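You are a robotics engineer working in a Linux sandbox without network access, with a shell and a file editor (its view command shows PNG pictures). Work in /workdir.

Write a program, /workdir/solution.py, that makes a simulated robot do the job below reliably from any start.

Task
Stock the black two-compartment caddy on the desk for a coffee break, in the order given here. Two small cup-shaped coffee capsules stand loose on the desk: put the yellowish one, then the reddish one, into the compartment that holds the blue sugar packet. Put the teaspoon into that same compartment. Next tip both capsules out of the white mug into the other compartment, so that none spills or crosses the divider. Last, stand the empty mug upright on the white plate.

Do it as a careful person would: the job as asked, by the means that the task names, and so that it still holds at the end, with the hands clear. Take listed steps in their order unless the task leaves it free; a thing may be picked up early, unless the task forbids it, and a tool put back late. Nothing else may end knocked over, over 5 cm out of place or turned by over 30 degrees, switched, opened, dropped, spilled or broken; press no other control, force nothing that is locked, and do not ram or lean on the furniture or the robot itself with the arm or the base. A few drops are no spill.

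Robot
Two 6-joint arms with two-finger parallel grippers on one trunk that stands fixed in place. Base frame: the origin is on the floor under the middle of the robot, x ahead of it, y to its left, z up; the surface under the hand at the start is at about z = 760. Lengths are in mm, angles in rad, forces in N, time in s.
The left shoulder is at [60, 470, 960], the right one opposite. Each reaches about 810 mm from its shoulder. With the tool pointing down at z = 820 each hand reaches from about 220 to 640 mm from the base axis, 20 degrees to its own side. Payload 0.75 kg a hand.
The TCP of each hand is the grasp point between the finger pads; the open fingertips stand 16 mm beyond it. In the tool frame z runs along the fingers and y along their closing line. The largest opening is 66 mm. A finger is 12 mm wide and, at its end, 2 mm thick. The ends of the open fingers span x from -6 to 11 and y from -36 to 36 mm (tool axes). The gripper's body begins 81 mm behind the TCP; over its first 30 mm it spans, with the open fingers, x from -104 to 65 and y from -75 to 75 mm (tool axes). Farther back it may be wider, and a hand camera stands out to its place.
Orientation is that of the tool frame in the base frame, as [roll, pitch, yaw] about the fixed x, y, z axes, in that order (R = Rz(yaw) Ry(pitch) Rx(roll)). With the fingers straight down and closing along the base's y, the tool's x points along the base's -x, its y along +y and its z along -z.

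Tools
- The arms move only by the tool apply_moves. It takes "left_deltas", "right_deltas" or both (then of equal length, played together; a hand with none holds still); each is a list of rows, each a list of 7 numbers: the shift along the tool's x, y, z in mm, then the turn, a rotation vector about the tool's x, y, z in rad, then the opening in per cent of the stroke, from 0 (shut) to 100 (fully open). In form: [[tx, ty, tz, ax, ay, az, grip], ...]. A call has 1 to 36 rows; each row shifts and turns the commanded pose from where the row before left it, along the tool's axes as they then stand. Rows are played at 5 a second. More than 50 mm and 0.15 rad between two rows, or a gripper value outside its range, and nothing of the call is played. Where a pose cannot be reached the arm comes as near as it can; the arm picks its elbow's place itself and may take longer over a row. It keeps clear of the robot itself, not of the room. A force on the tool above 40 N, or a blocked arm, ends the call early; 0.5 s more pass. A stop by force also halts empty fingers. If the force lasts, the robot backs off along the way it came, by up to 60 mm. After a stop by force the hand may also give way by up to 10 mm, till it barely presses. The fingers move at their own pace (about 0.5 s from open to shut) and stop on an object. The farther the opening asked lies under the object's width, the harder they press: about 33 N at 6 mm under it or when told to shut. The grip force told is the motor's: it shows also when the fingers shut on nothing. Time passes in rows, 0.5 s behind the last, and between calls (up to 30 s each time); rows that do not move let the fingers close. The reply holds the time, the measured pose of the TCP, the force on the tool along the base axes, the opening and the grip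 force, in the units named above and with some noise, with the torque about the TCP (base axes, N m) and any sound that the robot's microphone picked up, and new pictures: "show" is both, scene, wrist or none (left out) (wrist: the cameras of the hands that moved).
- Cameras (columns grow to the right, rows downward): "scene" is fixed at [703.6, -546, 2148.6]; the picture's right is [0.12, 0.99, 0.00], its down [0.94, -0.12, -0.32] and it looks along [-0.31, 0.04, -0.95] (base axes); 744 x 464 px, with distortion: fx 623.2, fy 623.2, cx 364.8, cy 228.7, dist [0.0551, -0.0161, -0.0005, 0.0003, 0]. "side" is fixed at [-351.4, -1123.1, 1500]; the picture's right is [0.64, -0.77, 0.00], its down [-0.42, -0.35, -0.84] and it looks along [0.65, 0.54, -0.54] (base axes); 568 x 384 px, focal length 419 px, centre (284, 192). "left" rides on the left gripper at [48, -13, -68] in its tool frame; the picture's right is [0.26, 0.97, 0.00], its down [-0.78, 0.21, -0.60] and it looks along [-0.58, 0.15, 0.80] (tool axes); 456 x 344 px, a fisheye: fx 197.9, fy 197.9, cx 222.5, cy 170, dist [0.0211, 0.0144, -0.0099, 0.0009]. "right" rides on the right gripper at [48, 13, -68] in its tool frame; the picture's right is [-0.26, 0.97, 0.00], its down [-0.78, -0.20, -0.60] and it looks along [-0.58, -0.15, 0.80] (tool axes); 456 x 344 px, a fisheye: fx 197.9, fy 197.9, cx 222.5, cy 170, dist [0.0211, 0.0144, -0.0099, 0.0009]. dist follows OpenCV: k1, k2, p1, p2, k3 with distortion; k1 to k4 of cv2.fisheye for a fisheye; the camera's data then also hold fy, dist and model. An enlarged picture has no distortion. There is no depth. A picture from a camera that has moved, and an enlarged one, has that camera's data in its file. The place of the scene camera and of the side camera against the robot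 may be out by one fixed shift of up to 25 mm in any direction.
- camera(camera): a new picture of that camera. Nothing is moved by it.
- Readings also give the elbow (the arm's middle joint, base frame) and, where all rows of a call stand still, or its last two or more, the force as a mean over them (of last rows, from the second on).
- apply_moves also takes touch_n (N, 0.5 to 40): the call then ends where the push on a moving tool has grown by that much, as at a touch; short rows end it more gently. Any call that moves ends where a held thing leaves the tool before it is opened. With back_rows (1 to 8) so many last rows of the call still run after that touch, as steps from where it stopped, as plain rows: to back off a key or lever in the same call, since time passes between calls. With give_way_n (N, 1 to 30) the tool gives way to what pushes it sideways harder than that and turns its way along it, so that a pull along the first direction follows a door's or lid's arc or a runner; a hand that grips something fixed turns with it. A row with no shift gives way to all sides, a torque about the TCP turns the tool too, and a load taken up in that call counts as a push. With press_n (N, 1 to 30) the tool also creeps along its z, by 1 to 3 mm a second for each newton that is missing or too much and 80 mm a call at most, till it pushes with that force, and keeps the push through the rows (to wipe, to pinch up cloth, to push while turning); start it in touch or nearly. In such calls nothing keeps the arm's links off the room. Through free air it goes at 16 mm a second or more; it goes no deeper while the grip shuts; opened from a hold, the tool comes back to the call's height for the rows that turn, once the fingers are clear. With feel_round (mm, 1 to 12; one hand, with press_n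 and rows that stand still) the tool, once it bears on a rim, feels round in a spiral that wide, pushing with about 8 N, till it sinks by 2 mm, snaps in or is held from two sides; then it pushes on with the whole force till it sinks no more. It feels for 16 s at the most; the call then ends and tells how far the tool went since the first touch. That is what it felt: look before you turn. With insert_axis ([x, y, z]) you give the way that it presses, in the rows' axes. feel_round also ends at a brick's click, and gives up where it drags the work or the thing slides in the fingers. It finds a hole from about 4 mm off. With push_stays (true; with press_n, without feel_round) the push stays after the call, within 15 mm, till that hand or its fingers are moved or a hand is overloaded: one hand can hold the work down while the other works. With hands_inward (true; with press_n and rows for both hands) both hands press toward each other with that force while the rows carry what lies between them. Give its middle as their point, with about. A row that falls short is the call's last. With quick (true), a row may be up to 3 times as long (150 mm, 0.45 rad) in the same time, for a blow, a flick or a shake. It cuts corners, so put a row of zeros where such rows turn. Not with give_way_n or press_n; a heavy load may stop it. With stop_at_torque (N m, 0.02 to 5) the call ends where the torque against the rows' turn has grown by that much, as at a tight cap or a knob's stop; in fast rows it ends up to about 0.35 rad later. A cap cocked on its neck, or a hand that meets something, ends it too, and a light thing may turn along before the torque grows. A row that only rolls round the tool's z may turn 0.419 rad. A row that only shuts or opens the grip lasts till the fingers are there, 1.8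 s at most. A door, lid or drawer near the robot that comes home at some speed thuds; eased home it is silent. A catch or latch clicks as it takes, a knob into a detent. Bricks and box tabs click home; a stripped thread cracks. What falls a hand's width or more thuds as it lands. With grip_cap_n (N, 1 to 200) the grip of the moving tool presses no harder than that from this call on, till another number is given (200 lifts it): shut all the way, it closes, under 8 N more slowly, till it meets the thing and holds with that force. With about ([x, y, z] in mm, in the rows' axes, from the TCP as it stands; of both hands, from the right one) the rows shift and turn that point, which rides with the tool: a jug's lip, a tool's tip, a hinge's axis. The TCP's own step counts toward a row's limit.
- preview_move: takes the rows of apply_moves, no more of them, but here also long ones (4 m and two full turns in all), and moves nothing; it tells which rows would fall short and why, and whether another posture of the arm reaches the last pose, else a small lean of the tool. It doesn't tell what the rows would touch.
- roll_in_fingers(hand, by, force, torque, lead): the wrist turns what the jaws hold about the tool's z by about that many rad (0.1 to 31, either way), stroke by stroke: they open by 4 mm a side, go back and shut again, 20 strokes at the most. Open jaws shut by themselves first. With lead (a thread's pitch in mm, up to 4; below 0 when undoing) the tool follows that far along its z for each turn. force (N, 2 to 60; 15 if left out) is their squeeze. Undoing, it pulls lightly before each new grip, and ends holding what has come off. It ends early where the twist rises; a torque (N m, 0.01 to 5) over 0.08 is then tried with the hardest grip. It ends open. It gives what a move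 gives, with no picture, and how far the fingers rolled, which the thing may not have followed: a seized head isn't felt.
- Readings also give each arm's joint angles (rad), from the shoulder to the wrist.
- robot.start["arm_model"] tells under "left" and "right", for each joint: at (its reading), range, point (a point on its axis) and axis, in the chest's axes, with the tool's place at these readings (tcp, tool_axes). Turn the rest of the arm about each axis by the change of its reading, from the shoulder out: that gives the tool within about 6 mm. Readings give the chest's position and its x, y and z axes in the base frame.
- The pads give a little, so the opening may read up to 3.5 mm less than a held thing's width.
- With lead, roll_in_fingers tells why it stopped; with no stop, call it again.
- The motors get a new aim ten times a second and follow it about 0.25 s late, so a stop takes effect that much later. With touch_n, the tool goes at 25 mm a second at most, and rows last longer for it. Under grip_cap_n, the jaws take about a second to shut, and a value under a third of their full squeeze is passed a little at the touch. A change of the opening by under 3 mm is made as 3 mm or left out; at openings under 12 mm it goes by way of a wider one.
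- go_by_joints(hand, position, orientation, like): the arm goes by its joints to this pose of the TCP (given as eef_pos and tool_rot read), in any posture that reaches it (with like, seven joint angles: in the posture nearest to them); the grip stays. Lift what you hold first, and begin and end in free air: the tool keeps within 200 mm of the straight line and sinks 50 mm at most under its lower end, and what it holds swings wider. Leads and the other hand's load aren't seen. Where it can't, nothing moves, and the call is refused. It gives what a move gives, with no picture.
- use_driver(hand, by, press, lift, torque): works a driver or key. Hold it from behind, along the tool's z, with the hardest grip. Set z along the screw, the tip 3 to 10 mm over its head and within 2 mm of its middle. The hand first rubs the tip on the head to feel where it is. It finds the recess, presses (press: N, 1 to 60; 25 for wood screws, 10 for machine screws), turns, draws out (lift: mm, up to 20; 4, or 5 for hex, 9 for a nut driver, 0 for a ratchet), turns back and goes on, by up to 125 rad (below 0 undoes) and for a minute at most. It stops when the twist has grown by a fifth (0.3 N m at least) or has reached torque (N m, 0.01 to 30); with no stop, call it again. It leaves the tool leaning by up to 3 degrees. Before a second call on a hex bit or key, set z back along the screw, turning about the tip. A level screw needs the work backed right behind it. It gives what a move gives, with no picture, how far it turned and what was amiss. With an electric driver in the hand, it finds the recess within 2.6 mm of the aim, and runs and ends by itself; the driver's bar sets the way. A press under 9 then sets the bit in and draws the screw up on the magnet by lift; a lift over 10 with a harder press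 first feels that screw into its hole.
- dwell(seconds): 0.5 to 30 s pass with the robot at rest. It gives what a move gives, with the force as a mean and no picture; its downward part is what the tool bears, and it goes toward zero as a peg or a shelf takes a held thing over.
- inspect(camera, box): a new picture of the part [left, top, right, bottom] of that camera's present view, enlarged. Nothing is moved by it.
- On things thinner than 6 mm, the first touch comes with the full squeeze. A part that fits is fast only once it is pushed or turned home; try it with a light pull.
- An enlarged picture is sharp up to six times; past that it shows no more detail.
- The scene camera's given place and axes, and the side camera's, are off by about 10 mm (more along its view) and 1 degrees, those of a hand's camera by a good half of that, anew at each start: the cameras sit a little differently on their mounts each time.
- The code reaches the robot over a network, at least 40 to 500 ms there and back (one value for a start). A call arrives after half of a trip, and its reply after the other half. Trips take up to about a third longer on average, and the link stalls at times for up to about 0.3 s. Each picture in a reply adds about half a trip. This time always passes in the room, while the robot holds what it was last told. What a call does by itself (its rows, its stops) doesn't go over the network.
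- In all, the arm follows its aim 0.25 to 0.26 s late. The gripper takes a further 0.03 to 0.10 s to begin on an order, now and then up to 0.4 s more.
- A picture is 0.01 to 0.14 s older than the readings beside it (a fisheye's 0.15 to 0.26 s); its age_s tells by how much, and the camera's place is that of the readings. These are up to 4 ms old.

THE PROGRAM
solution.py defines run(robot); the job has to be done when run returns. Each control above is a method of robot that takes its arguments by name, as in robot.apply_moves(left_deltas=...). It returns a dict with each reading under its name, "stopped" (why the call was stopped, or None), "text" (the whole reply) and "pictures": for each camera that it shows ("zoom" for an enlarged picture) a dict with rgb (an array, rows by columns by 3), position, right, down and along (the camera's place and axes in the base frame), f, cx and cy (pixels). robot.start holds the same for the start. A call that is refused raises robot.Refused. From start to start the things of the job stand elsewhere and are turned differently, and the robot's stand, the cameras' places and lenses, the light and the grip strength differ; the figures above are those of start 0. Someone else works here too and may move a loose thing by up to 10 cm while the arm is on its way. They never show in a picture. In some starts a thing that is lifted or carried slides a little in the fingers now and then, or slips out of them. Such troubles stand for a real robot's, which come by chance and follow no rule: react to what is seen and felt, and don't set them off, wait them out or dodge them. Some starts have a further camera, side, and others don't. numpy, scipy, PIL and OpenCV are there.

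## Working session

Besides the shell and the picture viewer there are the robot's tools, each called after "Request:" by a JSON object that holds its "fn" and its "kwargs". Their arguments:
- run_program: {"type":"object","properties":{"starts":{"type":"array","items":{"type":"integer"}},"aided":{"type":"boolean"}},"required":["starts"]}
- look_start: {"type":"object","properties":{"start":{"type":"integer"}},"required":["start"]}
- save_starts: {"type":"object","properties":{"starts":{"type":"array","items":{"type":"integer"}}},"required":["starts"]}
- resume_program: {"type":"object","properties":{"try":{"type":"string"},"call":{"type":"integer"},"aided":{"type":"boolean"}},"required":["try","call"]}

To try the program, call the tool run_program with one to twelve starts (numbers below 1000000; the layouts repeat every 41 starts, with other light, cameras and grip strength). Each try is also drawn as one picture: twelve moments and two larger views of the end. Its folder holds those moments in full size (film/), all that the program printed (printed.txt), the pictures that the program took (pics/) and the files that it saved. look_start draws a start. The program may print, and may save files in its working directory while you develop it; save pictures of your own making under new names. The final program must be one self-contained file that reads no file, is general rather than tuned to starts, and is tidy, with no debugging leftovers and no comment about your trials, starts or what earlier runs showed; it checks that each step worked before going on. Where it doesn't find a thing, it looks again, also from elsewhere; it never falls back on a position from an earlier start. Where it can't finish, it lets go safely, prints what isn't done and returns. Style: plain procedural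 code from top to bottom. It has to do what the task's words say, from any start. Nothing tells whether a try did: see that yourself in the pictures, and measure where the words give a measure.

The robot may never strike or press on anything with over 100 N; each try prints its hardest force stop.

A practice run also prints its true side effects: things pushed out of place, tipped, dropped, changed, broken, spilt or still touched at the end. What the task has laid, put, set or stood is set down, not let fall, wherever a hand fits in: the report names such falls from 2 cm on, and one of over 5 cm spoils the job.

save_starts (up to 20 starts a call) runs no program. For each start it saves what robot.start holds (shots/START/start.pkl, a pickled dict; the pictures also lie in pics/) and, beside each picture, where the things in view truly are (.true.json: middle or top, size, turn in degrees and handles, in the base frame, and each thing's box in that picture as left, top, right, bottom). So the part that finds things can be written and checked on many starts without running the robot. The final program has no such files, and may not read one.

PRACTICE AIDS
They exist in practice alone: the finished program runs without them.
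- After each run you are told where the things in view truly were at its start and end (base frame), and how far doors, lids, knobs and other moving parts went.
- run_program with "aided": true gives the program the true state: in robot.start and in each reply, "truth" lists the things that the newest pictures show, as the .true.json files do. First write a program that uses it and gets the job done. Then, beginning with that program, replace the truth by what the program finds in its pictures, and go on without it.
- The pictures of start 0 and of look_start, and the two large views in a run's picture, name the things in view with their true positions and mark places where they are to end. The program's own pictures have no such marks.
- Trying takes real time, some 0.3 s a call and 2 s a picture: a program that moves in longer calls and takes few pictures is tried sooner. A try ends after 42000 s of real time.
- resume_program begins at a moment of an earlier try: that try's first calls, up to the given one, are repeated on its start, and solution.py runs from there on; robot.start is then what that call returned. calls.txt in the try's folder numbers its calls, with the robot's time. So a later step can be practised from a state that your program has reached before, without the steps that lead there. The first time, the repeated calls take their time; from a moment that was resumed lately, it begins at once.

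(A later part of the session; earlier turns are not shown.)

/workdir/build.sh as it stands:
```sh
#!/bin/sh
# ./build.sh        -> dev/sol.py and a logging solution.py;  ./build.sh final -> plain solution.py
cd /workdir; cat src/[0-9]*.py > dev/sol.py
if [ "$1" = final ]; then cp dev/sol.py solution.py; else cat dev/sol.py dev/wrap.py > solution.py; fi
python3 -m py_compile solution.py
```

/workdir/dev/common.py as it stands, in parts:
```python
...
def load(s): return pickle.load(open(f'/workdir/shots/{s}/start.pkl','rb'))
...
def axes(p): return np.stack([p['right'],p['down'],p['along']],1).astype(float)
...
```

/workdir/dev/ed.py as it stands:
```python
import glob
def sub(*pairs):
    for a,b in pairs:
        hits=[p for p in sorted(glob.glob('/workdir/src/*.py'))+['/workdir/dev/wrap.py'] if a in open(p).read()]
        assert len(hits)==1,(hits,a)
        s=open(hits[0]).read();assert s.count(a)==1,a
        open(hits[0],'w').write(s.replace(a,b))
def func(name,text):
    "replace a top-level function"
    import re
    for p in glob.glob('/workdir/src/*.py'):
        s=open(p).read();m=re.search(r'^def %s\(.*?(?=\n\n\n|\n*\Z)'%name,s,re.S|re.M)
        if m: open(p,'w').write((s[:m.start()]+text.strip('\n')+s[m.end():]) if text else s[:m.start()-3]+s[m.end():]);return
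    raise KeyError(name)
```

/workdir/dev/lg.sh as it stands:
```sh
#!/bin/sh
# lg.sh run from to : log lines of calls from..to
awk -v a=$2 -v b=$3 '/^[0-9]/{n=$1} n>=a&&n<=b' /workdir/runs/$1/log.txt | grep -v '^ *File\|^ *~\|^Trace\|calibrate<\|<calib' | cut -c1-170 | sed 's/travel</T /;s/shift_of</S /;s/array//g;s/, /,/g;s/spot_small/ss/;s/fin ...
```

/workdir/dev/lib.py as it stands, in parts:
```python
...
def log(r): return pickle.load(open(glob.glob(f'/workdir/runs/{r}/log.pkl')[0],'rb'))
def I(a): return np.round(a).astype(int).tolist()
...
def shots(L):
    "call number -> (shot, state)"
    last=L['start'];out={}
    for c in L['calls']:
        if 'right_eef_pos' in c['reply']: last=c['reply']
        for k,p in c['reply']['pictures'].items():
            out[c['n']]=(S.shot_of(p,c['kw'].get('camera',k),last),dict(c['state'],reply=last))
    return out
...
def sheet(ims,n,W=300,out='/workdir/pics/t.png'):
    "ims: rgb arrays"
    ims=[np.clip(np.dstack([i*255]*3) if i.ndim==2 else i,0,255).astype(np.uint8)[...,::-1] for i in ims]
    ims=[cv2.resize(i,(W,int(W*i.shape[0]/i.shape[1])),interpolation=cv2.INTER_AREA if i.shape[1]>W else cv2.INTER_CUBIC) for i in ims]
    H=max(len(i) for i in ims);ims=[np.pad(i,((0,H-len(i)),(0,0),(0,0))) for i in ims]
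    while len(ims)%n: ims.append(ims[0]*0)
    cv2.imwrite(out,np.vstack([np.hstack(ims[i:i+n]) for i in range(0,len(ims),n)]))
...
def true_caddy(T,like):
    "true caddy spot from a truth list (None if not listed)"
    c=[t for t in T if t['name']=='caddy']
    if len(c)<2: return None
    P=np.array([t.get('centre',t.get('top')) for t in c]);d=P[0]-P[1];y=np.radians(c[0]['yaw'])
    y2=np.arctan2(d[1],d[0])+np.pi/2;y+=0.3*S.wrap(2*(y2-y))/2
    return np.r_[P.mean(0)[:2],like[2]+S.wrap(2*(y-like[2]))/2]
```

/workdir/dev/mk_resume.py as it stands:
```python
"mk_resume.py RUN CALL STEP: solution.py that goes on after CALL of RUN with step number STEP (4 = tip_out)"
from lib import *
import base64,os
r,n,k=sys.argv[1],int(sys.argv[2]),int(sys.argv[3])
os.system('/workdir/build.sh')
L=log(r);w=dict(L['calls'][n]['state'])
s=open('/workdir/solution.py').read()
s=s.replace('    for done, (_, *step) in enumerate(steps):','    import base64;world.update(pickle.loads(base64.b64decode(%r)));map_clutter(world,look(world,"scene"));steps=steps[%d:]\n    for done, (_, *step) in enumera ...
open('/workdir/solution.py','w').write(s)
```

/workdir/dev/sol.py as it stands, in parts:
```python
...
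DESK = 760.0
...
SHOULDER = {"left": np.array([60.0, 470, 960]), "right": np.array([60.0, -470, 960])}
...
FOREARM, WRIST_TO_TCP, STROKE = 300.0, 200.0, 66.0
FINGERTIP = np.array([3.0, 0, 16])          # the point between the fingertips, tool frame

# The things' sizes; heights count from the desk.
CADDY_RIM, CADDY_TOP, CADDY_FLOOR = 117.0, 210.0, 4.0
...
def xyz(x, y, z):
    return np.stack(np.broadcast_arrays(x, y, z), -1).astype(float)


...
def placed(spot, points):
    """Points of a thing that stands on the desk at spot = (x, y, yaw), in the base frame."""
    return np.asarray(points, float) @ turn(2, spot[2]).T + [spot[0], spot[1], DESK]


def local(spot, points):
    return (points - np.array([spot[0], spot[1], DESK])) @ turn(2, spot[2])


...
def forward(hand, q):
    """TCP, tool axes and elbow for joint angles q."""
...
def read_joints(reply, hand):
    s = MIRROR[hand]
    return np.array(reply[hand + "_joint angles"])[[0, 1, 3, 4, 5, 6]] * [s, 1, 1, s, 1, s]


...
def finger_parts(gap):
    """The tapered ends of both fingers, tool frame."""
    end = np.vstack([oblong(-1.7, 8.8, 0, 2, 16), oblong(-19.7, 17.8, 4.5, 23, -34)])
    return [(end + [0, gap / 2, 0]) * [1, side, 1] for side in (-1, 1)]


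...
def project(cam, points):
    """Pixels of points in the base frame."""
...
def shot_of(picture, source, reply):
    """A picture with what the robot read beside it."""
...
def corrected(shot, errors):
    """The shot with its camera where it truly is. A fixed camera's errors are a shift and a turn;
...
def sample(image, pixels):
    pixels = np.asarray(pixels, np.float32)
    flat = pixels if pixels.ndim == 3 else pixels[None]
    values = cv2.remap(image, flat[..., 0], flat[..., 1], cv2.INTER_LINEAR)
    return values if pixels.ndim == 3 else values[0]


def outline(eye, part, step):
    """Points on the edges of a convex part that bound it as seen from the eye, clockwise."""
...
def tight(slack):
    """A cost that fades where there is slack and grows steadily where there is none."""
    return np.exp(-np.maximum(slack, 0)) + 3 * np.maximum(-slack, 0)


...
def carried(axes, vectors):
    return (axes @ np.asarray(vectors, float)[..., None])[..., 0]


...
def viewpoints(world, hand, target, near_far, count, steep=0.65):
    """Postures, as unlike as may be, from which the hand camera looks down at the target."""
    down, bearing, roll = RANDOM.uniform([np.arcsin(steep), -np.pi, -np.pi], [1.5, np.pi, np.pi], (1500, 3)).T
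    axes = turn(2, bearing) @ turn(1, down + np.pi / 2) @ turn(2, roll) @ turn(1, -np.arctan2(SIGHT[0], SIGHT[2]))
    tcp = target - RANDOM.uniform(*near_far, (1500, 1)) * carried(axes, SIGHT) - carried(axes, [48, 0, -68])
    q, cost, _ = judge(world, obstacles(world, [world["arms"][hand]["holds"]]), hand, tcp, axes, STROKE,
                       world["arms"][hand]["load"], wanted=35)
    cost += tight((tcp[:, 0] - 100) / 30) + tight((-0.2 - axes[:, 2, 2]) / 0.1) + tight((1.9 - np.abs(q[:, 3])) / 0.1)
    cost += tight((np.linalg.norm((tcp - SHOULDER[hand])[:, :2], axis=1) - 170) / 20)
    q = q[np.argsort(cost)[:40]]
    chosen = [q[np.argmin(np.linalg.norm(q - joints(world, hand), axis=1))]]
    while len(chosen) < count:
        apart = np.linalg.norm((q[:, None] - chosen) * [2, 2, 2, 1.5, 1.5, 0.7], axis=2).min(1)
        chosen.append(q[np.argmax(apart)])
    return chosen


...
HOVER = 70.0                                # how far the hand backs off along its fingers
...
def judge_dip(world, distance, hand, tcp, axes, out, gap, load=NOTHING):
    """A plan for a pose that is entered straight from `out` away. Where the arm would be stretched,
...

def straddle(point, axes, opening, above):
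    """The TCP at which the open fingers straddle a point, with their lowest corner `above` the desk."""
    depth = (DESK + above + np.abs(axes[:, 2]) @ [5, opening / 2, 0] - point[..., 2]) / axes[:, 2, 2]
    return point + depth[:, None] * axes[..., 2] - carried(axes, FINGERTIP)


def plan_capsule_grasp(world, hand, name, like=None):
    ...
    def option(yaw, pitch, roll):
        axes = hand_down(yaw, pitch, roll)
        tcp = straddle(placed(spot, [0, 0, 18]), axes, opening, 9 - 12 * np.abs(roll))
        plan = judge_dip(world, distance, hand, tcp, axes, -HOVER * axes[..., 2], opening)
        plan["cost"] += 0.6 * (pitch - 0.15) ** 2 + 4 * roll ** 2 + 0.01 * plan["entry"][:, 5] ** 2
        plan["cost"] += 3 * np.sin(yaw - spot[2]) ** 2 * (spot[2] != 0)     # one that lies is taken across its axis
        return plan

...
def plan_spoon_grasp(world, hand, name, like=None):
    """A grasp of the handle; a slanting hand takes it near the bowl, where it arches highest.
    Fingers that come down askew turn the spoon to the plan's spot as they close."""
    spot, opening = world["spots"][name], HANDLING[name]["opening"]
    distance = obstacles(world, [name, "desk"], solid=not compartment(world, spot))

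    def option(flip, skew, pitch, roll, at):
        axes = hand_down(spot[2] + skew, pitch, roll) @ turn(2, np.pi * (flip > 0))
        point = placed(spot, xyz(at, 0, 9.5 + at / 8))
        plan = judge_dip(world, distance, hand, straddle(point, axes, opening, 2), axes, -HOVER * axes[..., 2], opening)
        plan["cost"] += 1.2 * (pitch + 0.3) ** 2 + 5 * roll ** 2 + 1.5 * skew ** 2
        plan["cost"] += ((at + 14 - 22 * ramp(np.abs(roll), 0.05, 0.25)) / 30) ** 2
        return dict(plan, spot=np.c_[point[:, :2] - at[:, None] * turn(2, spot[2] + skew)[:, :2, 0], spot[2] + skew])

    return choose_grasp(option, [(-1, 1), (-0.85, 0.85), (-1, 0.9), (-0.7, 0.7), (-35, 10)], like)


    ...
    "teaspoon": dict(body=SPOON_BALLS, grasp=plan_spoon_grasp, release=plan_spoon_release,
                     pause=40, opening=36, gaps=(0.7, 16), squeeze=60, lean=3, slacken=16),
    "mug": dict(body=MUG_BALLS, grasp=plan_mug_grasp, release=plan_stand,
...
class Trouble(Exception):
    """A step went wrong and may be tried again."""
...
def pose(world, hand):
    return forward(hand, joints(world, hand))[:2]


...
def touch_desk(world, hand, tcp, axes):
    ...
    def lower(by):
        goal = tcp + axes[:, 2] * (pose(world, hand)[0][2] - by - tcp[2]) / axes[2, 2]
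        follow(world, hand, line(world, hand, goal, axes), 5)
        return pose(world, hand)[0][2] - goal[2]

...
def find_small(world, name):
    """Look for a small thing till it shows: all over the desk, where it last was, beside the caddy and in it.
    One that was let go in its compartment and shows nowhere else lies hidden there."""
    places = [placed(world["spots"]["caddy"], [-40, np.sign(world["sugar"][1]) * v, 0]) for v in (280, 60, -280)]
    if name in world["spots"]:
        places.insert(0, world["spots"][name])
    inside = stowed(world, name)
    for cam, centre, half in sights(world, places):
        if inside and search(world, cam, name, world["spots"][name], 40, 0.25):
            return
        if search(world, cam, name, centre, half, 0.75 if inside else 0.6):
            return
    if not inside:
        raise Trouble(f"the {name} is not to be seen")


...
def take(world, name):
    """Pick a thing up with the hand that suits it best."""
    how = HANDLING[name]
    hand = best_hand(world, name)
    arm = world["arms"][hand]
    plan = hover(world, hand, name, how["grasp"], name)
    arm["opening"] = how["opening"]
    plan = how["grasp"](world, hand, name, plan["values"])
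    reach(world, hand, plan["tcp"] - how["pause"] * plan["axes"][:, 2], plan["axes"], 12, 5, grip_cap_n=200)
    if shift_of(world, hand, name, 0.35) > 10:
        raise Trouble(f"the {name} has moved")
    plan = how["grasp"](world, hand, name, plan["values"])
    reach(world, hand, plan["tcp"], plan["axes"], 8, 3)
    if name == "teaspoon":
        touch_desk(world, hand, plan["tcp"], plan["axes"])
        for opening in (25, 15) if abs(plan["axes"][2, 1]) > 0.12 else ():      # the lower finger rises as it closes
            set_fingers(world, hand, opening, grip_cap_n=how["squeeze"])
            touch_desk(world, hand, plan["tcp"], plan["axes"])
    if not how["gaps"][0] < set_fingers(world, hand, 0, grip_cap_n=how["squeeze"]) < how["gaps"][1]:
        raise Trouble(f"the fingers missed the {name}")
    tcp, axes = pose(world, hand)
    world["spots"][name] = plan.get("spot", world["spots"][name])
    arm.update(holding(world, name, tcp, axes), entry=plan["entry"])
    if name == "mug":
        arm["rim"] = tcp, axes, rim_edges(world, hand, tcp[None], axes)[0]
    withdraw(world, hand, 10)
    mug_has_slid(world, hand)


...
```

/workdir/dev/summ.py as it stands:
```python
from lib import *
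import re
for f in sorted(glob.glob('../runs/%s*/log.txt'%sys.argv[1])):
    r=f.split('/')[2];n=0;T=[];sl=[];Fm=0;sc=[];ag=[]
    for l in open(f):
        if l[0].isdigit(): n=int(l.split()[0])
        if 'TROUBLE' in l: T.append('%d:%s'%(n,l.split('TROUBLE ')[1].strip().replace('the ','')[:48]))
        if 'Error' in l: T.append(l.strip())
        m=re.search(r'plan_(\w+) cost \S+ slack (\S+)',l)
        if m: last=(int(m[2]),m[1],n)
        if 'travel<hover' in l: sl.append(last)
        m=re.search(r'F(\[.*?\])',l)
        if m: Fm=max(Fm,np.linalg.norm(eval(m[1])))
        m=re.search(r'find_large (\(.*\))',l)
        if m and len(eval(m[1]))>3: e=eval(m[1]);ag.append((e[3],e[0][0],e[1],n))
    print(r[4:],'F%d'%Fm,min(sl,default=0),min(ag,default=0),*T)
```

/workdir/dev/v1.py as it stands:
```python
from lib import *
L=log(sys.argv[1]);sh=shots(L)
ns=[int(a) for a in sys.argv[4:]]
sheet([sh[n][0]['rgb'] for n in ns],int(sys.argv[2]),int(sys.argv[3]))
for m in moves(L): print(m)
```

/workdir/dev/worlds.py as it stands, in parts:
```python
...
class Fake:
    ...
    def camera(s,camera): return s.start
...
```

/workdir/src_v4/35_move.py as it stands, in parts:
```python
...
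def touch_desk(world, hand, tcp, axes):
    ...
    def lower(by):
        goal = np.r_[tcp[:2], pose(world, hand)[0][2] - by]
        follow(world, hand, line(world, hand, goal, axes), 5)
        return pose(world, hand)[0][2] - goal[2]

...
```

```bash
cd /workdir/dev; ./lg.sh 030_start135 1 36 | grep -v 'fl (\|mug_has\|sharpen' | cut -c1-110; python3 v1.py 030_start135 3 456 1; python3 summ.py 030
```

```text
1 
2 survey<overview
 ss tea s 2.5 [(0.87,55,428),(0.54,157,72),(0.51,-48,56),(0.51,127,103)]
 ss tea s 1.0 [(0.8,55,428)]
 ss tea s 1.0 [(0.38,152,59)]
 ss tea s 1.0 [(0.43,-32,55)]
 ss tea s 1.0 [(0.5,134,102)]
 plan_spoon_grasp cost 2.90 slack 5 [42,419,20] [ 0.44 0.83 -0.85 0.38 2.83]
7 T hover r t189 rows36 at[-7,403,76] gap65.9/0N F[-18,0,8]
8 S hover
 ss tea r 2.5 [(0.71,48,427)]
 ss tea r 1.0 [(0.78,48,426)]
 plan_spoon_grasp cost 2.82 slack 7 [34,418,20] [ 0.44 0.83 -0.85 0.38 2.83]
9 reach<take r t193 rows4 at[5,405,43] gap36.0/0N F[-22,-1,8]
10 S take
 ss tea r 2.5 [(0.56,46,427)]
 ss tea r 1.0 [(0.63,46,426)]
 plan_spoon_grasp cost 2.78 slack 8 [32,418,20] [ 0.44 0.83 -0.85 0.38 2.83]
11 reach<take r t197 rows6 at[32,419,21] gap36.0/0N F[-27,0,11]
12 lower<touch_desk r t198 rows3 at[37,421,19] gap36.0/0N F[-28,0,14]
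13 lower<touch_desk r t199 rows2 at[38,421,20] gap36.0/0N F[22,0,-3]
14 lower<touch_desk r t201 rows4 at[28,413,18] gap35.6/0N F[27,-2,-8]
15 set_fingers<take r t203 rows4 at[25,414,18] gap24.8/0N F[25,1,-6]
16 lower<touch_desk r t204 rows5 at[42,423,20] gap24.8/0N F[-21,1,15]
17 lower<touch_desk r t206 rows5 at[29,410,19] gap24.8/0N F[25,-1,-8]
18 set_fingers<take r t208 rows4 at[28,411,18] gap14.8/0N F[24,-2,-7]
19 lower<touch_desk r t210 rows5 at[37,424,20] gap14.8/0N F[-29,0,14]
20 lower<touch_desk r t212 rows4 at[31,415,18] gap14.8/0N F[26,-2,-8]
21 set_fingers<take r t213 rows4 at[30,417,22] gap0.0/20N F[11,-1,-4]
 TROUBLE the fingers missed the teaspoon
22 set_fingers<travel r t215 rows4 at[30,417,22] gap20.2/0N F[12,0,-4]
23 withdraw<travel r t217 rows6 at[-10,399,60] gap20.2/0N F[22,0,-10]
24 T park r t225 rows36 at[-413,-304,381] gap65.9/0N F[6,8,-13]
25 T park r t226 rows1 at[-414,-305,381] gap65.9/0N F[7,8,-12]
26 survey<overview
 ss tea s 2.5 [(0.54,157,72),(0.51,-48,56),(0.5,57,430),(0.49,124,99)]
 ss tea s 1.0 [(0.38,152,59)]
 ss tea s 1.0 [(0.43,-32,55)]
 ss tea s 1.0 [(0.66,55,430)]
 ss tea s 1.0 [(0.5,134,102)]
 plan_spoon_grasp cost 2.23 slack 6 [27,431,19] [ -0.67 0.79 -0.96 0.09 -17.92]
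31 T hover r t248 rows30 at[-32,417,71] gap65.9/0N F[-18,1,8]
32 S hover
 ss tea r 2.5 []
 ss tea r 2.5 []
 TROUBLE the teaspoon is no longer where it was
33 T park r t257 rows31 at[-419,-316,377] gap65.9/0N F[8,9,-10]
34 survey<overview
 ss tea s 2.5 [(0.53,157,72),(0.52,-48,56),(0.51,127,103),(0.5,57,430)]
 ss tea s 1.0 [(0.38,152,69)]
 ss tea s 1.0 [(0.43,-30,55)]
(20, 'easpoon', [772, -580, 767], -89.0, 18)
(21, 'easpoon', [782, -581, 767], -73.0, 13)
start135 F32 (5, 'spoon_grasp', 6) (0.99, 's', 'mug', 95) 21:fingers missed teaspoon 32:teaspoon is no longer where it was 93:teaspoon is not to be seen 146:teaspoon is not to be seen 204:teaspoon is not to be seen 261:teaspoon is not to be seen 316:teaspoon is not to be seen
```

```bash
cd /workdir/dev; python3 - <<'E'
from lib import *
L=log('030_start135');sh=shots(L)
ns=[n for n,s in sh.items() if 9<n<70 and L['calls'][n-1]['k']=='camera' and s[0]['source']!='scene'];print(ns)
ims=[]
for n in ns[:5]+[26]:
    s,st=sh[n];cam=S.corrected(s,st['errors']);p=S.project(cam,np.array([782,-581,767.])).astype(int)
    im=np.pad(s['rgb'],((130,130),(130,130),(0,0)));r=45 if n==26 else 110
    ims.append(im[p[1]+130-r:p[1]+130+r,p[0]+130-r:p[0]+130+r])
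sheet(ims,6,300)
E
./lg.sh 030_start135 39 62 | grep 'ss tea r 2.5\|sights' | cut -c1-110
```

```text
[10, 32, 40, 44, 48, 51, 55, 58, 64]
39 T sights r t274 rows27 at[-66,423,194] gap65.9/0N F[-29,7,-2]
40 sights<find_small
 ss tea r 2.5 [(0.68,49,432),(0.37,122,206),(0.3,66,661),(0.28,78,275)]
43 T sights r t287 rows35 at[-15,354,250] gap65.9/0N F[21,0,-3]
44 sights<find_small
 ss tea r 2.5 [(0.61,48,430),(0.44,60,637),(0.28,113,642)]
47 T sights r t295 rows12 at[5,459,153] gap65.9/0N F[-23,-2,5]
48 sights<find_small
 ss tea r 2.5 [(0.73,49,428),(0.29,5,445),(0.28,89,418),(0.27,84,364)]
50 T sights r t299 rows5 at[-58,362,144] gap65.9/0N F[22,0,-5]
51 sights<find_small
 ss tea r 2.5 [(0.57,51,425),(0.3,-242,334),(0.28,3,442)]
53 T sights r t310 rows36 at[-67,309,221] gap65.9/0N F[20,-5,1]
54 T sights r t314 rows13 at[-66,304,282] gap65.9/0N F[18,-3,0]
55 sights<find_small
 ss tea r 2.5 [(0.5,49,427),(0.35,-48,70),(0.3,-96,70),(0.27,114,376)]
57 T sights r t324 rows32 at[-66,156,249] gap65.9/0N F[-21,3,-6]
58 sights<find_small
 ss tea r 2.5 [(0.47,47,425),(0.38,-31,52),(0.38,37,67),(0.38,78,108)]
```

View /workdir/pics/t.png

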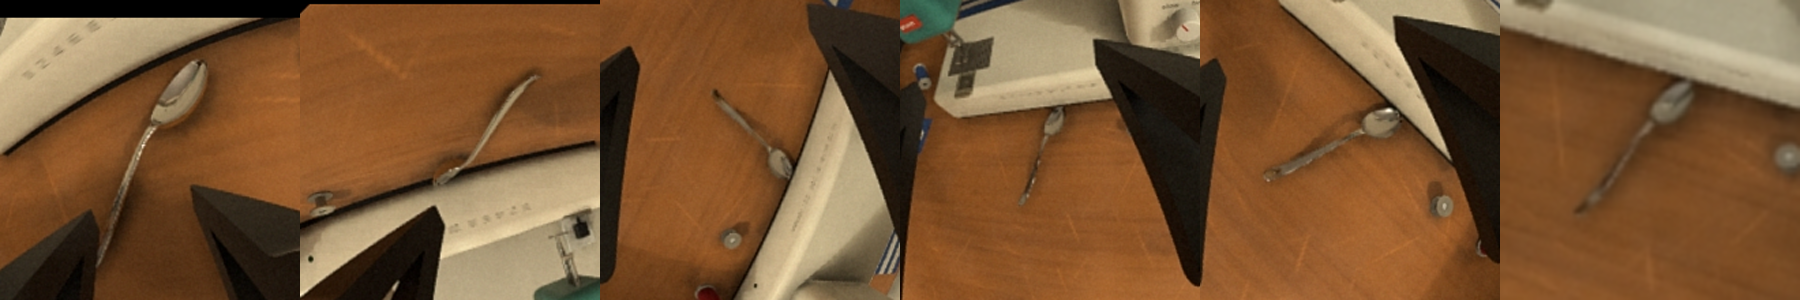

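```bash
cd /workdir/dev; python3 - <<'E'
from ed import *
func('straddle','''
def judge_grasp(world, distance, hand, point, axes, opening, above):
    """A plan to straddle a point with the fingers, their lowest corner `above` the desk and the camera well over it."""
    depth = (DESK + above + np.abs(axes[:, 2]) @ [5, opening / 2, 0] - point[..., 2]) / axes[:, 2, 2]
    tcp = point + depth[:, None] * axes[..., 2] - carried(axes, FINGERTIP)
    plan = judge_dip(world, distance, hand, tcp, axes, -HOVER * axes[..., 2], opening)
    plan["cost"] += tight((axes[:, 2] @ (HAND_CAMERA - FINGERTIP) - 25) / 10)
    return plan
''')
sub(('''        tcp = straddle(placed(spot, [0, 0, 18]), axes, opening, 9 - 12 * np.abs(roll))
        plan = judge_dip(world, distance, hand, tcp, axes, -HOVER * axes[..., 2], opening)
''','''        plan = judge_grasp(world, distance, hand, placed(spot, [0, 0, 18]), axes, opening, 9 - 12 * np.abs(roll))
'''),
("judge_dip(world, distance, hand, straddle(point, axes, opening, 2), axes, -HOVER * axes[..., 2], opening)","judge_grasp(world, distance, hand, point, axes, opening, 2)"),
("carried(axes, [48, 0, -68])","carried(axes, HAND_CAMERA)"),
("# the point between the fingertips, tool frame\n","# the point between the fingertips, tool frame\nHAND_CAMERA = np.array([48.0, 0, -68])\n"),
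("goal = tcp + axes[:, 2] * (pose(world, hand)[0][2] - by - tcp[2]) / axes[2, 2]","goal = np.r_[tcp[:2], pose(world, hand)[0][2] - by]"),
("1.2 * (pitch + 0.3) ** 2 + 5 * roll ** 2 + 1.5 * skew ** 2","1.2 * (pitch + 0.3) ** 2 + 8 * roll ** 2 + 1.2 * skew ** 2"),
("(-0.85, 0.85), (-1, 0.9)","(-0.95, 0.95), (-1, 0.9)"),("pause=40, opening=36,","pause=40, opening=40,"),
("for opening in (25, 15) if","for opening in (27, 15) if"),
('''    if not inside:
        raise Trouble(f"the {name} is not''','''    if not inside:
        world["doubted"][name].clear()
        raise Trouble(f"the {name} is not'''))
E
python3 mk_resume.py 029_start135 67 3
```

```text
(no output)
```

Request:
{"fn": "resume_program", "kwargs": {"try": "029_start135", "call": 67, "aided": true}}

```text
start 135: the program ran to its end; ended at 401 s after 90 calls; force stops 0; side effects: none; picture: runs/031_start135/film.png
truly, at the start (base frame, mm): coffee capsule middle [494.0, -552.0, 773.0], turned 63.0 degrees; caddy top [459.0, -770.0, 764.0], turned 129.0 degrees; coffee capsule middle [548.0, -670.0, 773.0], turned -88.0 degrees; teaspoon middle [686.0, -581.0, 767.0], turned -88.0 degrees; coffee mug middle [143.0, -825.0, 807.0], turned 129.0 degrees; caddy top [368.0, -845.0, 764.0], turned 129.0 degrees; coffee capsule middle [165.0, -852.0, 780.0], turned 129.0 degrees; coffee capsule middle [144.0, -826.0, 780.0], turned 129.0 degrees; used plate middle [51.0, -965.0, 770.0], turned 132.0 degrees
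truly, at the end (base frame, mm): coffee capsule middle [403.0, -725.0, 777.0], turned 94.0 degrees; caddy top [459.0, -770.0, 764.0], turned 129.0 degrees; coffee capsule middle [460.0, -765.0, 777.0], turned -146.0 degrees; teaspoon middle [779.0, -580.0, 767.0], turned -92.0 degrees; coffee mug middle [143.0, -825.0, 807.0], turned 129.0 degrees; caddy top [368.0, -844.0, 764.0], turned 129.0 degrees; coffee capsule middle [165.0, -852.0, 780.0], turned 129.0 degrees; coffee capsule middle [144.0, -826.0, 780.0], turned 129.0 degrees; used plate middle [51.0, -965.0, 770.0], turned 132.0 degrees
truly, parts that move: bobbin cover slides from 0 (shut) to 28 (open) mm: 0 at the start, 0 to 0 on the way, 0 at the end; sewing start key slides from 0 (shut) to 3 (open) mm: -0 at the start, -0 to -0 on the way, -0 at the end; sewing speed dial turns from 0 (shut) to 70 (open) degrees: 0 at the start, 0 to 0 on the way, 0 at the end; needle bar slides from 0 (shut) to 22 (open) mm: 0.3 at the start, 0.3 to 0.3 on the way, 0.3 at the end; presser foot slides from 0 (shut) to 6 (open) mm: -0 at the start, -0 to -0 on the way, -0 at the end; sewing machine switch turns from 0 (shut) to 20 (open) degrees: -0 at the start, -0 to -0 on the way, -0 at the end
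Not done, because something is in the hand's way: put the teaspoon beside the sugar; tip the mug out into the other compartment; stand the mug on the plate; have both of the mug's capsules in the other compartment
```

```bash
cd /workdir/dev; ./lg.sh 031_start135 6 34 | grep -v 'fl (\|mug_has\|sharpen\| s 1.0\| 2.5' | cut -c1-110; python3 - <<'E'
from lib import *
L=log('031_start135')
for c in L['calls'][6:16]:
    if c['k']=='apply_moves': print(c['n'],I(1000*S.read_joints(c['reply'],'right')),I(1000*L['calls'][c['n']]['state']['arms']['right']['command']),[l for l in c['reply']['text'].split('\n') if 'short' in l or 'reach' in l])
E
```

```text
 plan_spoon_grasp cost 2.87 slack 2 [39,423,18] [ 0.87 0.95 -0.89 0.22 -1.93]
7 T hover r t188 rows36 at[-30,408,104] gap65.9/0N F[-19,1,5]
8 T hover r t189 rows2 at[-12,406,72] gap65.9/0N F[-18,1,8]
9 S hover
 ss tea r 1.0 [(0.84,47,425)]
 plan_spoon_grasp cost 2.73 slack 4 [31,421,18] [ 0.87 0.95 -0.89 0.22 -1.93]
10 T hover r t192 rows2 at[-20,402,64] gap65.9/0N F[5,-1,4]
11 S hover
 ss tea r 1.0 [(0.81,46,426)]
 plan_spoon_grasp cost 2.73 slack 4 [30,422,18] [ 0.87 0.95 -0.89 0.22 -1.93]
12 reach<take r t196 rows4 at[-1,407,37] gap40.0/0N F[-22,0,8]
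13 reach<take r t197 rows2 at[2,411,44] gap40.0/0N F[-9,0,0]
14 S take
 ss tea r 1.0 [(0.65,47,426)]
 plan_spoon_grasp cost 2.78 slack 3 [31,422,18] [ 0.87 0.95 -0.89 0.22 -1.93]
15 reach<take r t201 rows7 at[30,424,24] gap40.0/0N F[-28,0,13]
16 reach<take r t202 rows2 at[31,425,23] gap40.0/0N F[-29,1,18]
17 reach<take r t203 rows2 at[32,425,24] gap40.0/0N F[-13,2,22]
 TROUBLE something is in the hands way
18 withdraw<travel r t205 rows7 at[-22,396,40] gap40.0/0N F[23,0,-10]
19 T park r t214 rows36 at[-388,-305,383] gap65.9/0N F[-5,-11,11]
20 T park r t215 rows2 at[-421,-307,382] gap65.9/0N F[-6,-11,11]
21 survey<overview
 plan_spoon_grasp cost 2.87 slack 2 [39,423,18] [ 0.49 0.95 -0.89 0.22 -1.91]
26 T hover r t236 rows36 at[-25,387,88] gap65.9/0N F[-6,-1,4]
27 T hover r t237 rows3 at[-18,409,65] gap65.9/0N F[6,1,4]
28 S hover
 ss tea r 1.0 [(0.84,49,425)]
 plan_spoon_grasp cost 2.78 slack 3 [33,421,18] [ 0.49 0.95 -0.89 0.22 -1.91]
29 reach<take r t241 rows4 at[1,407,37] gap40.0/0N F[-24,0,7]
30 reach<take r t242 rows2 at[3,408,41] gap40.0/0N F[-10,-2,-3]
31 S take
 ss tea r 1.0 [(0.6,45,427)]
 plan_spoon_grasp cost 2.73 slack 4 [29,423,18] [ 0.49 0.95 -0.89 0.22 -1.91]
32 reach<take r t246 rows6 at[29,425,25] gap40.0/0N F[-27,0,11]
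33 reach<take r t247 rows2 at[30,426,24] gap40.0/0N F[-28,0,16]
34 reach<take r t248 rows2 at[30,425,25] gap40.0/0N F[-1,2,14]
 TROUBLE something is in the hands way
7 [26, 785, 1295, -1150, 422, -1501] [21, 786, 1304, -1209, 408, -1453] []
8 [-7, 871, 1243, -1197, 370, -1496] [-10, 875, 1234, -1234, 367, -1470] []
10 [21, 880, 1257, -1279, 447, -1356] [21, 887, 1255, -1289, 457, -1355] []
12 [2, 993, 1112, -1164, 463, -1491] [-3, 998, 1092, -1162, 467, -1504] []
13 [2, 995, 1089, -1145, 463, -1515] [-3, 966, 1083, -1155, 454, -1512] []
15 [-23, 1152, 841, -979, 482, -1712] [-30, 1165, 825, -975, 486, -1722] []
16 [-24, 1161, 819, -941, 496, -1756] [-30, 1177, 816, -962, 493, -1734] []
```

```bash
cd /workdir/dev; cat > touches.py <<'E'
from lib import *
O=[]
for d in sorted(glob.glob('/workdir/runs/%s*/log.pkl'%sys.argv[1])):
    r=d.split('/')[-2]
    try: L=log(r);L['calls']
    except Exception: continue
    for c,b in zip(L['calls'][1:],L['calls']):
        if c['st'][:1]==['set_fingers'] and any('touch' in s for s in b['st']):
            h=[h for h,a in c['state']['arms'].items() if a['trail']][0];q=S.read_joints(b['reply'],h);e=c['state']['errors'][h]
            p,R,_=S.forward(h,q+e[:6]);tip=p+R@S.FINGERTIP
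            O.append((int(np.linalg.norm((tip-S.SHOULDER[h])[:2])),r[1:3]+'/'+r[9:],int(tip[2]-760-np.abs(R[2])@[5,b['reply'][h+'_finger_gap']/2,0]),h,q,b['reply'][h+'_finger_gap'],r));break
pickle.dump(O,open('/tmp/touch.pkl','wb'))
print(*['%d %s %+d |'%o[:3] for o in sorted(O,key=lambda o:o[0])])
E
python3 touches.py '0[123]'
```

```text
292 29/146 -1 | 346 29/136 +0 | 363 17/90 -1 | 365 17/92 +0 | 365 28/90 +0 | 365 28/92 +0 | 396 29/145 +2 | 415 29/144 -6 | 425 17/115 +2 | 426 28/125 +0 | 427 17/84 -1 | 428 28/115 +0 | 429 29/123 -1 | 442 15/65 -3 | 453 28/65 -2 | 457 29/142 +0 | 465 29/130 -1 | 510 17/88 -2 | 607 17/86 +2 | 611 17/117 +1 | 628 28/100 +0 | 630 17/100 +0 | 672 29/134 +0 | 684 15/58 -4 | 721 30/135 +0 | 728 29/135 +2 |
```

```bash
cd /workdir/dev; python3 - <<'E'
from ed import *
sub(("(-0.95, 0.95), (-1, 0.9)","(-0.6, 0.6), (-1, 0.9)"),("point, axes, opening, 2)","point, axes, opening, 4)"),
("8 * roll ** 2 + 1.2 * skew ** 2","5 * roll ** 2 + 1.5 * skew ** 2"),("0.05, 0.25)) / 30) ** 2","0.05, 0.25)) / 20) ** 2"))
E
sed -i 's/steps=steps\[%d:\]/steps=steps[%d:%d]/; s/,k))$/,k,int(sys.argv[4]) if len(sys.argv)>4 else 9))/' mk_resume.py; python3 mk_resume.py 029_start135 67 3 4
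```

```text
(no output)
```

Request:
{"fn": "resume_program", "kwargs": {"try": "029_start135", "call": 67, "aided": true}}

```text
start 135: the program ran to its end; ended at 477 s after 134 calls; force stops 0; side effects: none; picture: runs/032_start135/film.png
truly, at the start (base frame, mm): coffee capsule middle [494.0, -552.0, 773.0], turned 63.0 degrees; caddy top [459.0, -770.0, 764.0], turned 129.0 degrees; coffee capsule middle [548.0, -670.0, 773.0], turned -88.0 degrees; teaspoon middle [686.0, -581.0, 767.0], turned -88.0 degrees; coffee mug middle [143.0, -825.0, 807.0], turned 129.0 degrees; caddy top [368.0, -845.0, 764.0], turned 129.0 degrees; coffee capsule middle [165.0, -852.0, 780.0], turned 129.0 degrees; coffee capsule middle [144.0, -826.0, 780.0], turned 129.0 degrees; used plate middle [51.0, -965.0, 770.0], turned 132.0 degrees
truly, at the end (base frame, mm): coffee capsule middle [403.0, -725.0, 777.0], turned 94.0 degrees; caddy top [459.0, -770.0, 764.0], turned 129.0 degrees; coffee capsule middle [460.0, -765.0, 777.0], turned -146.0 degrees; teaspoon middle [779.0, -580.0, 767.0], turned -92.0 degrees; coffee mug middle [143.0, -825.0, 807.0], turned 129.0 degrees; caddy top [368.0, -844.0, 764.0], turned 129.0 degrees; coffee capsule middle [165.0, -852.0, 780.0], turned 129.0 degrees; coffee capsule middle [144.0, -826.0, 780.0], turned 129.0 degrees; used plate middle [51.0, -965.0, 770.0], turned 132.0 degrees
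truly, parts that move: bobbin cover slides from 0 (shut) to 28 (open) mm: 0 at the start, 0 to 0 on the way, 0 at the end; sewing speed dial turns from 0 (shut) to 70 (open) degrees: 0 at the start, 0 to 0 on the way, 0 at the end; sewing start key slides from 0 (shut) to 3 (open) mm: -0 at the start, -0 to -0 on the way, -0 at the end; sewing machine switch turns from 0 (shut) to 20 (open) degrees: -0 at the start, -0 to -0 on the way, -0 at the end; presser foot slides from 0 (shut) to 6 (open) mm: -0 at the start, -0 to -0 on the way, -0 at the end; needle bar slides from 0 (shut) to 22 (open) mm: 0.3 at the start, 0.3 to 0.3 on the way, 0.3 at the end
Not done, because the fingers missed the teaspoon: put the teaspoon beside the sugar
```

```bash
cd /workdir/dev; ./lg.sh 032_start135 10 34 | grep -v 'fl (\|mug_has\|sharpen\| s 1.0\| 2.5' | cut -c1-110;  python3 v1.py 032_start135 3 456 1; python3 summ.py 032
```

```text
10 S hover
 ss tea r 1.0 [(0.77,47,426)]
 plan_spoon_grasp cost 2.77 slack 9 [30,416,26] [ 0.28 0.6 -0.72 0.53 5.81]
11 reach<take r t197 rows4 at[-1,402,46] gap40.0/0N F[-23,-1,6]
12 reach<take r t198 rows2 at[2,405,51] gap40.0/0N F[-24,0,7]
13 S take
 ss tea r 1.0 [(0.7,45,426)]
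 plan_spoon_grasp cost 2.71 slack 11 [28,416,26] [ 0.28 0.6 -0.72 0.53 5.81]
14 reach<take r t202 rows6 at[28,416,26] gap40.0/0N F[-29,1,8]
15 lower<touch_desk r t203 rows3 at[29,417,22] gap40.0/0N F[-1,0,6]
16 lower<touch_desk r t205 rows2 at[29,419,23] gap39.6/0N F[16,2,3]
17 lower<touch_desk r t206 rows2 at[28,415,23] gap39.2/0N F[0,0,-4]
18 set_fingers<take r t208 rows4 at[28,413,22] gap27.4/0N F[-10,-1,-2]
19 lower<touch_desk r t209 rows3 at[28,419,20] gap27.4/0N F[-9,0,8]
20 lower<touch_desk r t210 rows2 at[28,418,19] gap26.3/0N F[10,0,1]
21 lower<touch_desk r t211 rows2 at[27,415,19] gap26.6/0N F[28,0,-8]
22 set_fingers<take r t213 rows4 at[26,415,18] gap14.8/0N F[16,0,-8]
23 lower<touch_desk r t214 rows3 at[28,417,16] gap14.8/0N F[-27,1,10]
24 lower<touch_desk r t215 rows2 at[27,417,16] gap14.4/0N F[26,-1,-8]
25 set_fingers<take r t217 rows4 at[27,416,16] gap0.0/18N F[21,-1,-7]
 TROUBLE the fingers missed the teaspoon
26 set_fingers<travel r t219 rows4 at[27,418,18] gap19.8/0N F[26,1,-8]
27 withdraw<travel r t221 rows7 at[-18,393,66] gap20.2/0N F[24,0,-9]
28 T park r t230 rows36 at[-422,-306,378] gap65.9/0N F[7,9,-11]
29 survey<overview
 plan_spoon_grasp cost 2.86 slack 7 [40,417,26] [ 0.16 0.6 -0.72 0.53 5.81]
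34 T hover r t251 rows34 at[-12,403,80] gap65.9/0N F[-19,0,6]
start135 F31 (7, 'spoon_grasp', 6) (1.0, 's', 'caddy', 2) 25:fingers missed teaspoon 52:fingers missed teaspoon 79:fingers missed teaspoon 104:fingers missed teaspoon 130:fingers missed teaspoon
```

```bash
cd /workdir/dev; cat > ../solution.py <<'E'
import pickle
def run(robot):
    r=robot.camera(camera='right');z=robot.inspect(camera='right',box=[170,70,320,200]);s=robot.inspect(camera='scene',box=[180,90,260,170])
    pickle.dump((robot.start,r,z,s),open('p.pkl','wb'))
E
```

```text
(no output)
```

Request:
{"fn": "resume_program", "kwargs": {"try": "032_start135", "call": 88}}

```text
start 135: the program ran to its end; ended at 212 s after 3 calls; force stops 0; side effects: none; picture: runs/033_start135/film.png
truly, at the start (base frame, mm): coffee capsule middle [494.0, -552.0, 773.0], turned 63.0 degrees; caddy top [459.0, -770.0, 764.0], turned 129.0 degrees; coffee capsule middle [548.0, -670.0, 773.0], turned -88.0 degrees; teaspoon middle [686.0, -581.0, 767.0], turned -88.0 degrees; coffee mug middle [143.0, -825.0, 807.0], turned 129.0 degrees; caddy top [368.0, -845.0, 764.0], turned 129.0 degrees; coffee capsule middle [165.0, -852.0, 780.0], turned 129.0 degrees; coffee capsule middle [144.0, -826.0, 780.0], turned 129.0 degrees; used plate middle [51.0, -965.0, 770.0], turned 132.0 degrees
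truly, at the end (base frame, mm): coffee capsule middle [403.0, -725.0, 777.0], turned 94.0 degrees; caddy top [459.0, -770.0, 764.0], turned 129.0 degrees; coffee capsule middle [460.0, -765.0, 777.0], turned -146.0 degrees; teaspoon middle [779.0, -580.0, 767.0], turned -92.0 degrees; coffee mug middle [143.0, -825.0, 807.0], turned 129.0 degrees; caddy top [368.0, -844.0, 764.0], turned 129.0 degrees; coffee capsule middle [165.0, -852.0, 780.0], turned 129.0 degrees; coffee capsule middle [144.0, -826.0, 780.0], turned 129.0 degrees; used plate middle [51.0, -965.0, 770.0], turned 132.0 degrees; empty bobbin middle [707.0, -676.0, 766.0], turned 129.0 degrees; bobbin cover middle [903.0, -584.0, 830.0], slid to 0.0 (shut 0.0, open 28.0); wound bobbin middle [910.0, -592.0, 822.0], turned 129.0 degrees; thread spool middle [648.0, -731.0, 787.0], turned 172.0 degrees; presser foot middle [935.0, -623.0, 848.0], slid to -0.0 (shut 0.0, open 6.0); sewing machine middle [844.0, -725.0, 926.0], turned -141.0 degrees; needle bar middle [929.0, -616.0, 898.0], slid to 0.3 (shut 0.0, open 22.0)
truly, parts that move: bobbin cover slides from 0 (shut) to 28 (open) mm: 0 at the start, 0 to 0 on the way, 0 at the end; sewing speed dial turns from 0 (shut) to 70 (open) degrees: 0 at the start, 0 to 0 on the way, 0 at the end; sewing start key slides from 0 (shut) to 3 (open) mm: -0 at the start, -0 to -0 on the way, -0 at the end; sewing machine switch turns from 0 (shut) to 20 (open) degrees: -0 at the start, -0 to -0 on the way, -0 at the end; presser foot slides from 0 (shut) to 6 (open) mm: -0 at the start, -0 to -0 on the way, -0 at the end; needle bar slides from 0 (shut) to 22 (open) mm: 0.3 at the start, 0.3 to 0.3 on the way, 0.3 at the end
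```

```bash
cd /workdir/dev; sed -n '86,90p' ../runs/032_start135/calls.txt | cut -c1-100; python3 - <<'E'
from lib import *
L=log('032_start135');sh=shots(L);st0,r,z,s=pickle.load(open('/workdir/runs/033_start135/p.pkl','rb'))
st=L['calls'][20]['state'];ims=[];print(st['errors']['right'].round(3),st0['right_finger_gap'])
for shot in (sh[13][0],S.shot_of(r['pictures']['right'],'right',st0)):
    cam=S.corrected(shot,st['errors']);im=cv2.resize(shot['rgb'],None,fx=3,fy=3,interpolation=cv2.INTER_CUBIC)
    for P in [S.placed(st['spots']['teaspoon'],p) for p in S.SPOON]+[cam['tcp']+p@cam['tool'].T for p in S.finger_parts(cam['gap'])]:
        for p in S.project(cam,S.outline(cam['position'],P,2)): cv2.circle(im,(int(p[0]*3+1),int(p[1]*3+1)),1,(0,255,0),-1)
    ims.append(im[0:700,350:1050])
sheet(ims+[s['pictures']['zoom']['rgb']],3,520)
E
```

```text
86 208.9 s apply_moves
87 210.0 s apply_moves
88 211.2 s apply_moves
89 212.9 s apply_moves
90 214.3 s apply_moves
[ 0.   -0.    0.    0.04 -0.03  0.02 -1.89 -0.39 -1.02 -0.   -0.    0.  ] 26.6
```

View /workdir/pics/t.png

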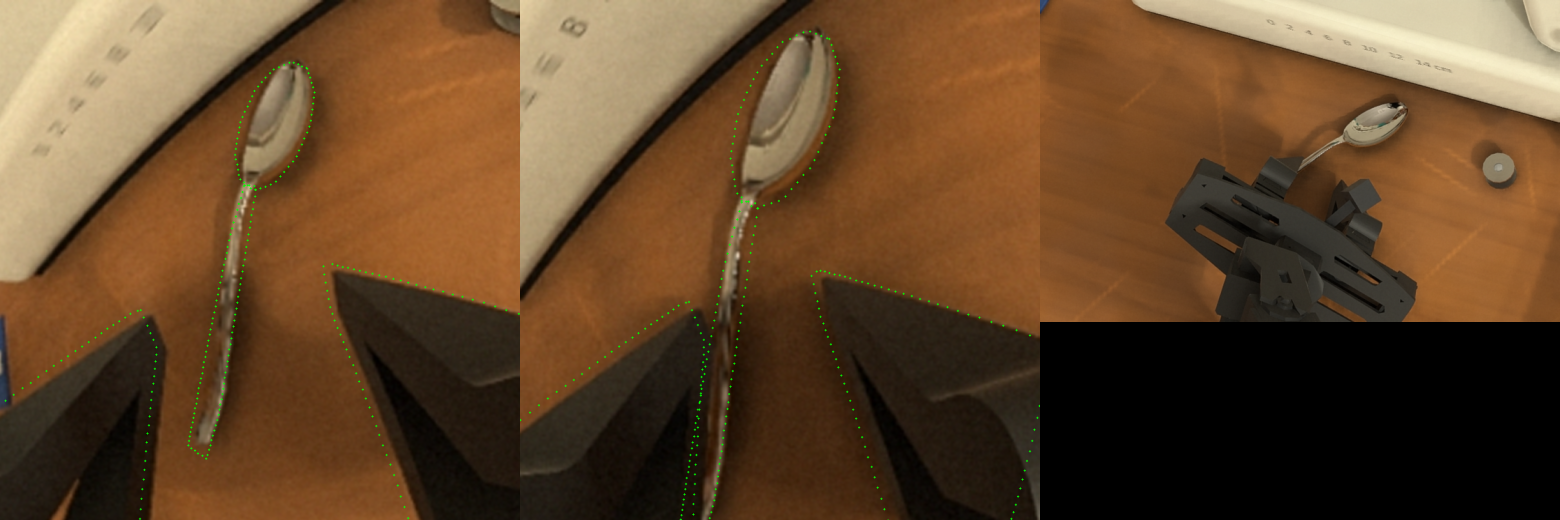

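```bash
cd /workdir/dev; python3 - <<'E'
from lib import *
ims=[]
for r,n,sp in (('030_start135',32,[782,-581,np.radians(-73)]),('029_start135',65,[779,-580,np.radians(-92)])):
    L=log(r);s,st=shots(L)[n];cam=S.corrected(s,st['errors'])
    tc=true_caddy(L['calls'][1]['reply']['truth'],st['spots']['caddy']);c=st['spots']['caddy']
    sp=np.r_[S.placed(c,S.local(tc,np.r_[sp[:2],0]))[:2],sp[2]+c[2]-tc[2]]
    x,z=np.meshgrid(np.arange(-90,90,.15),np.arange(30,-15,-.15))
    im=S.sample(s['rgb'].astype(np.float32),S.project(cam,S.placed(sp,S.xyz(x,0,z))))
    im=255*(im/255)**.7
    for zz in (0,10,20): im[int((30-zz)/.15),::8]=(0,255,0)
    for xx in range(-80,90,20): im[::8,int((xx+90)/.15)]=(0,255,255)
    ims.append(im)
sheet(ims,1,1200)
print([t for t in L['start']['truth'] if t['name']=='teaspoon'])
E
```

```text
[{'name': 'teaspoon', 'centre': [686.0, -581.0, 767.0], 'size': [140.0, 29.0, 14.0], 'yaw': -88.0, 'tilt': 0, 'foot_top_z': [760.0, 774.0], 'handles': [[685.0, -562.0, 767.0]]}]
```

View /workdir/pics/t.png

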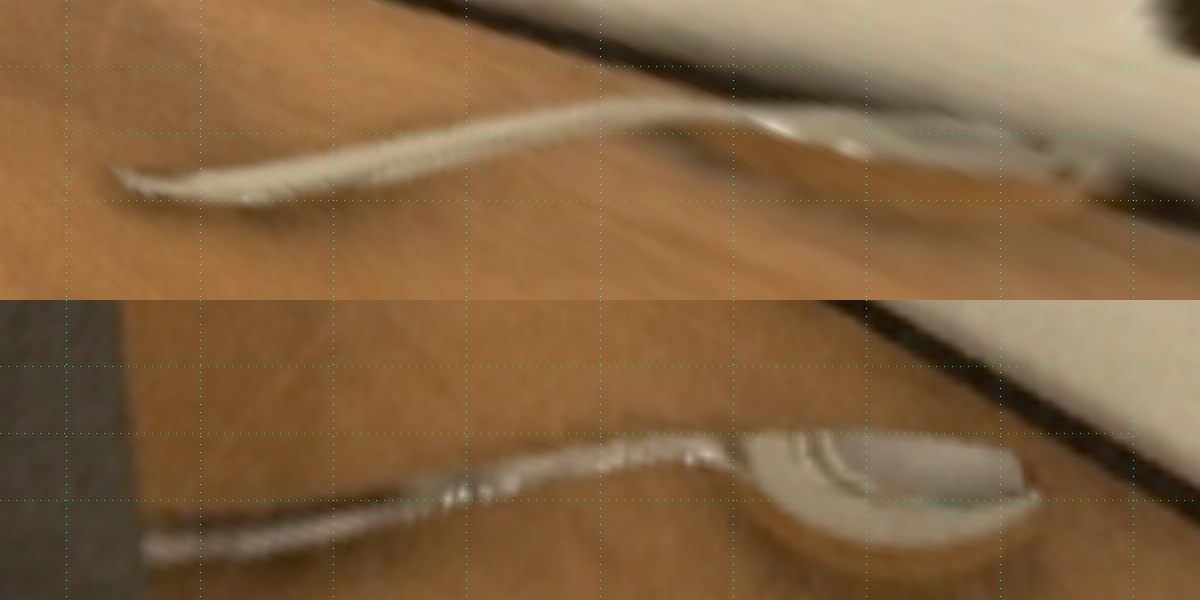

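```bash
cd /workdir/dev; python3 - <<'E'
from ed import *
sub(("point = placed(spot, xyz(at, 0, 9.5 + at / 8))","point = placed(spot, xyz(at, 0, 16 + at / 7 + 12 * np.abs(roll)))     # the hand sinks on from there"))
E
python3 mk_resume.py 029_start135 67 3 4
```

```text
(no output)
```

Request:
{"fn": "resume_program", "kwargs": {"try": "029_start135", "call": 67, "aided": true}}

```text
start 135: the program ran to its end; ended at 248 s after 38 calls; force stops 0; side effects: none; picture: runs/034_start135/film.png
truly, at the start (base frame, mm): coffee capsule middle [494.0, -552.0, 773.0], turned 63.0 degrees; caddy top [459.0, -770.0, 764.0], turned 129.0 degrees; coffee capsule middle [548.0, -670.0, 773.0], turned -88.0 degrees; teaspoon middle [686.0, -581.0, 767.0], turned -88.0 degrees; coffee mug middle [143.0, -825.0, 807.0], turned 129.0 degrees; caddy top [368.0, -845.0, 764.0], turned 129.0 degrees; coffee capsule middle [165.0, -852.0, 780.0], turned 129.0 degrees; coffee capsule middle [144.0, -826.0, 780.0], turned 129.0 degrees; used plate middle [51.0, -965.0, 770.0], turned 132.0 degrees
truly, at the end (base frame, mm): coffee capsule middle [403.0, -725.0, 777.0], turned 94.0 degrees; caddy top [459.0, -770.0, 764.0], turned 129.0 degrees; coffee capsule middle [460.0, -765.0, 777.0], turned -146.0 degrees; teaspoon middle [418.0, -690.0, 771.0], turned 125.0 degrees; coffee mug middle [143.0, -825.0, 807.0], turned 129.0 degrees; caddy top [368.0, -844.0, 764.0], turned 129.0 degrees; coffee capsule middle [165.0, -852.0, 780.0], turned 129.0 degrees; coffee capsule middle [144.0, -826.0, 780.0], turned 129.0 degrees; used plate middle [51.0, -965.0, 770.0], turned 132.0 degrees
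truly, parts that move: bobbin cover slides from 0 (shut) to 28 (open) mm: 0 at the start, 0 to 0 on the way, 0 at the end; sewing speed dial turns from 0 (shut) to 70 (open) degrees: 0 at the start, 0 to 0 on the way, 0 at the end; sewing start key slides from 0 (shut) to 3 (open) mm: -0 at the start, -0 to -0 on the way, -0 at the end; sewing machine switch turns from 0 (shut) to 20 (open) degrees: -0 at the start, -0 to -0 on the way, -0 at the end; presser foot slides from 0 (shut) to 6 (open) mm: -0 at the start, -0 to -0 on the way, -0 at the end; needle bar slides from 0 (shut) to 22 (open) mm: 0.3 at the start, 0.3 to 0.3 on the way, 0.3 at the end; stitch selector turns from 0 (shut) to 70 (open) degrees: 0 at the start, 0 to 0 on the way, 0 at the end; handwheel turns from 0 (shut) to 360 (open) degrees: -0 at the start, -0 to -0 on the way, -0 at the end
```

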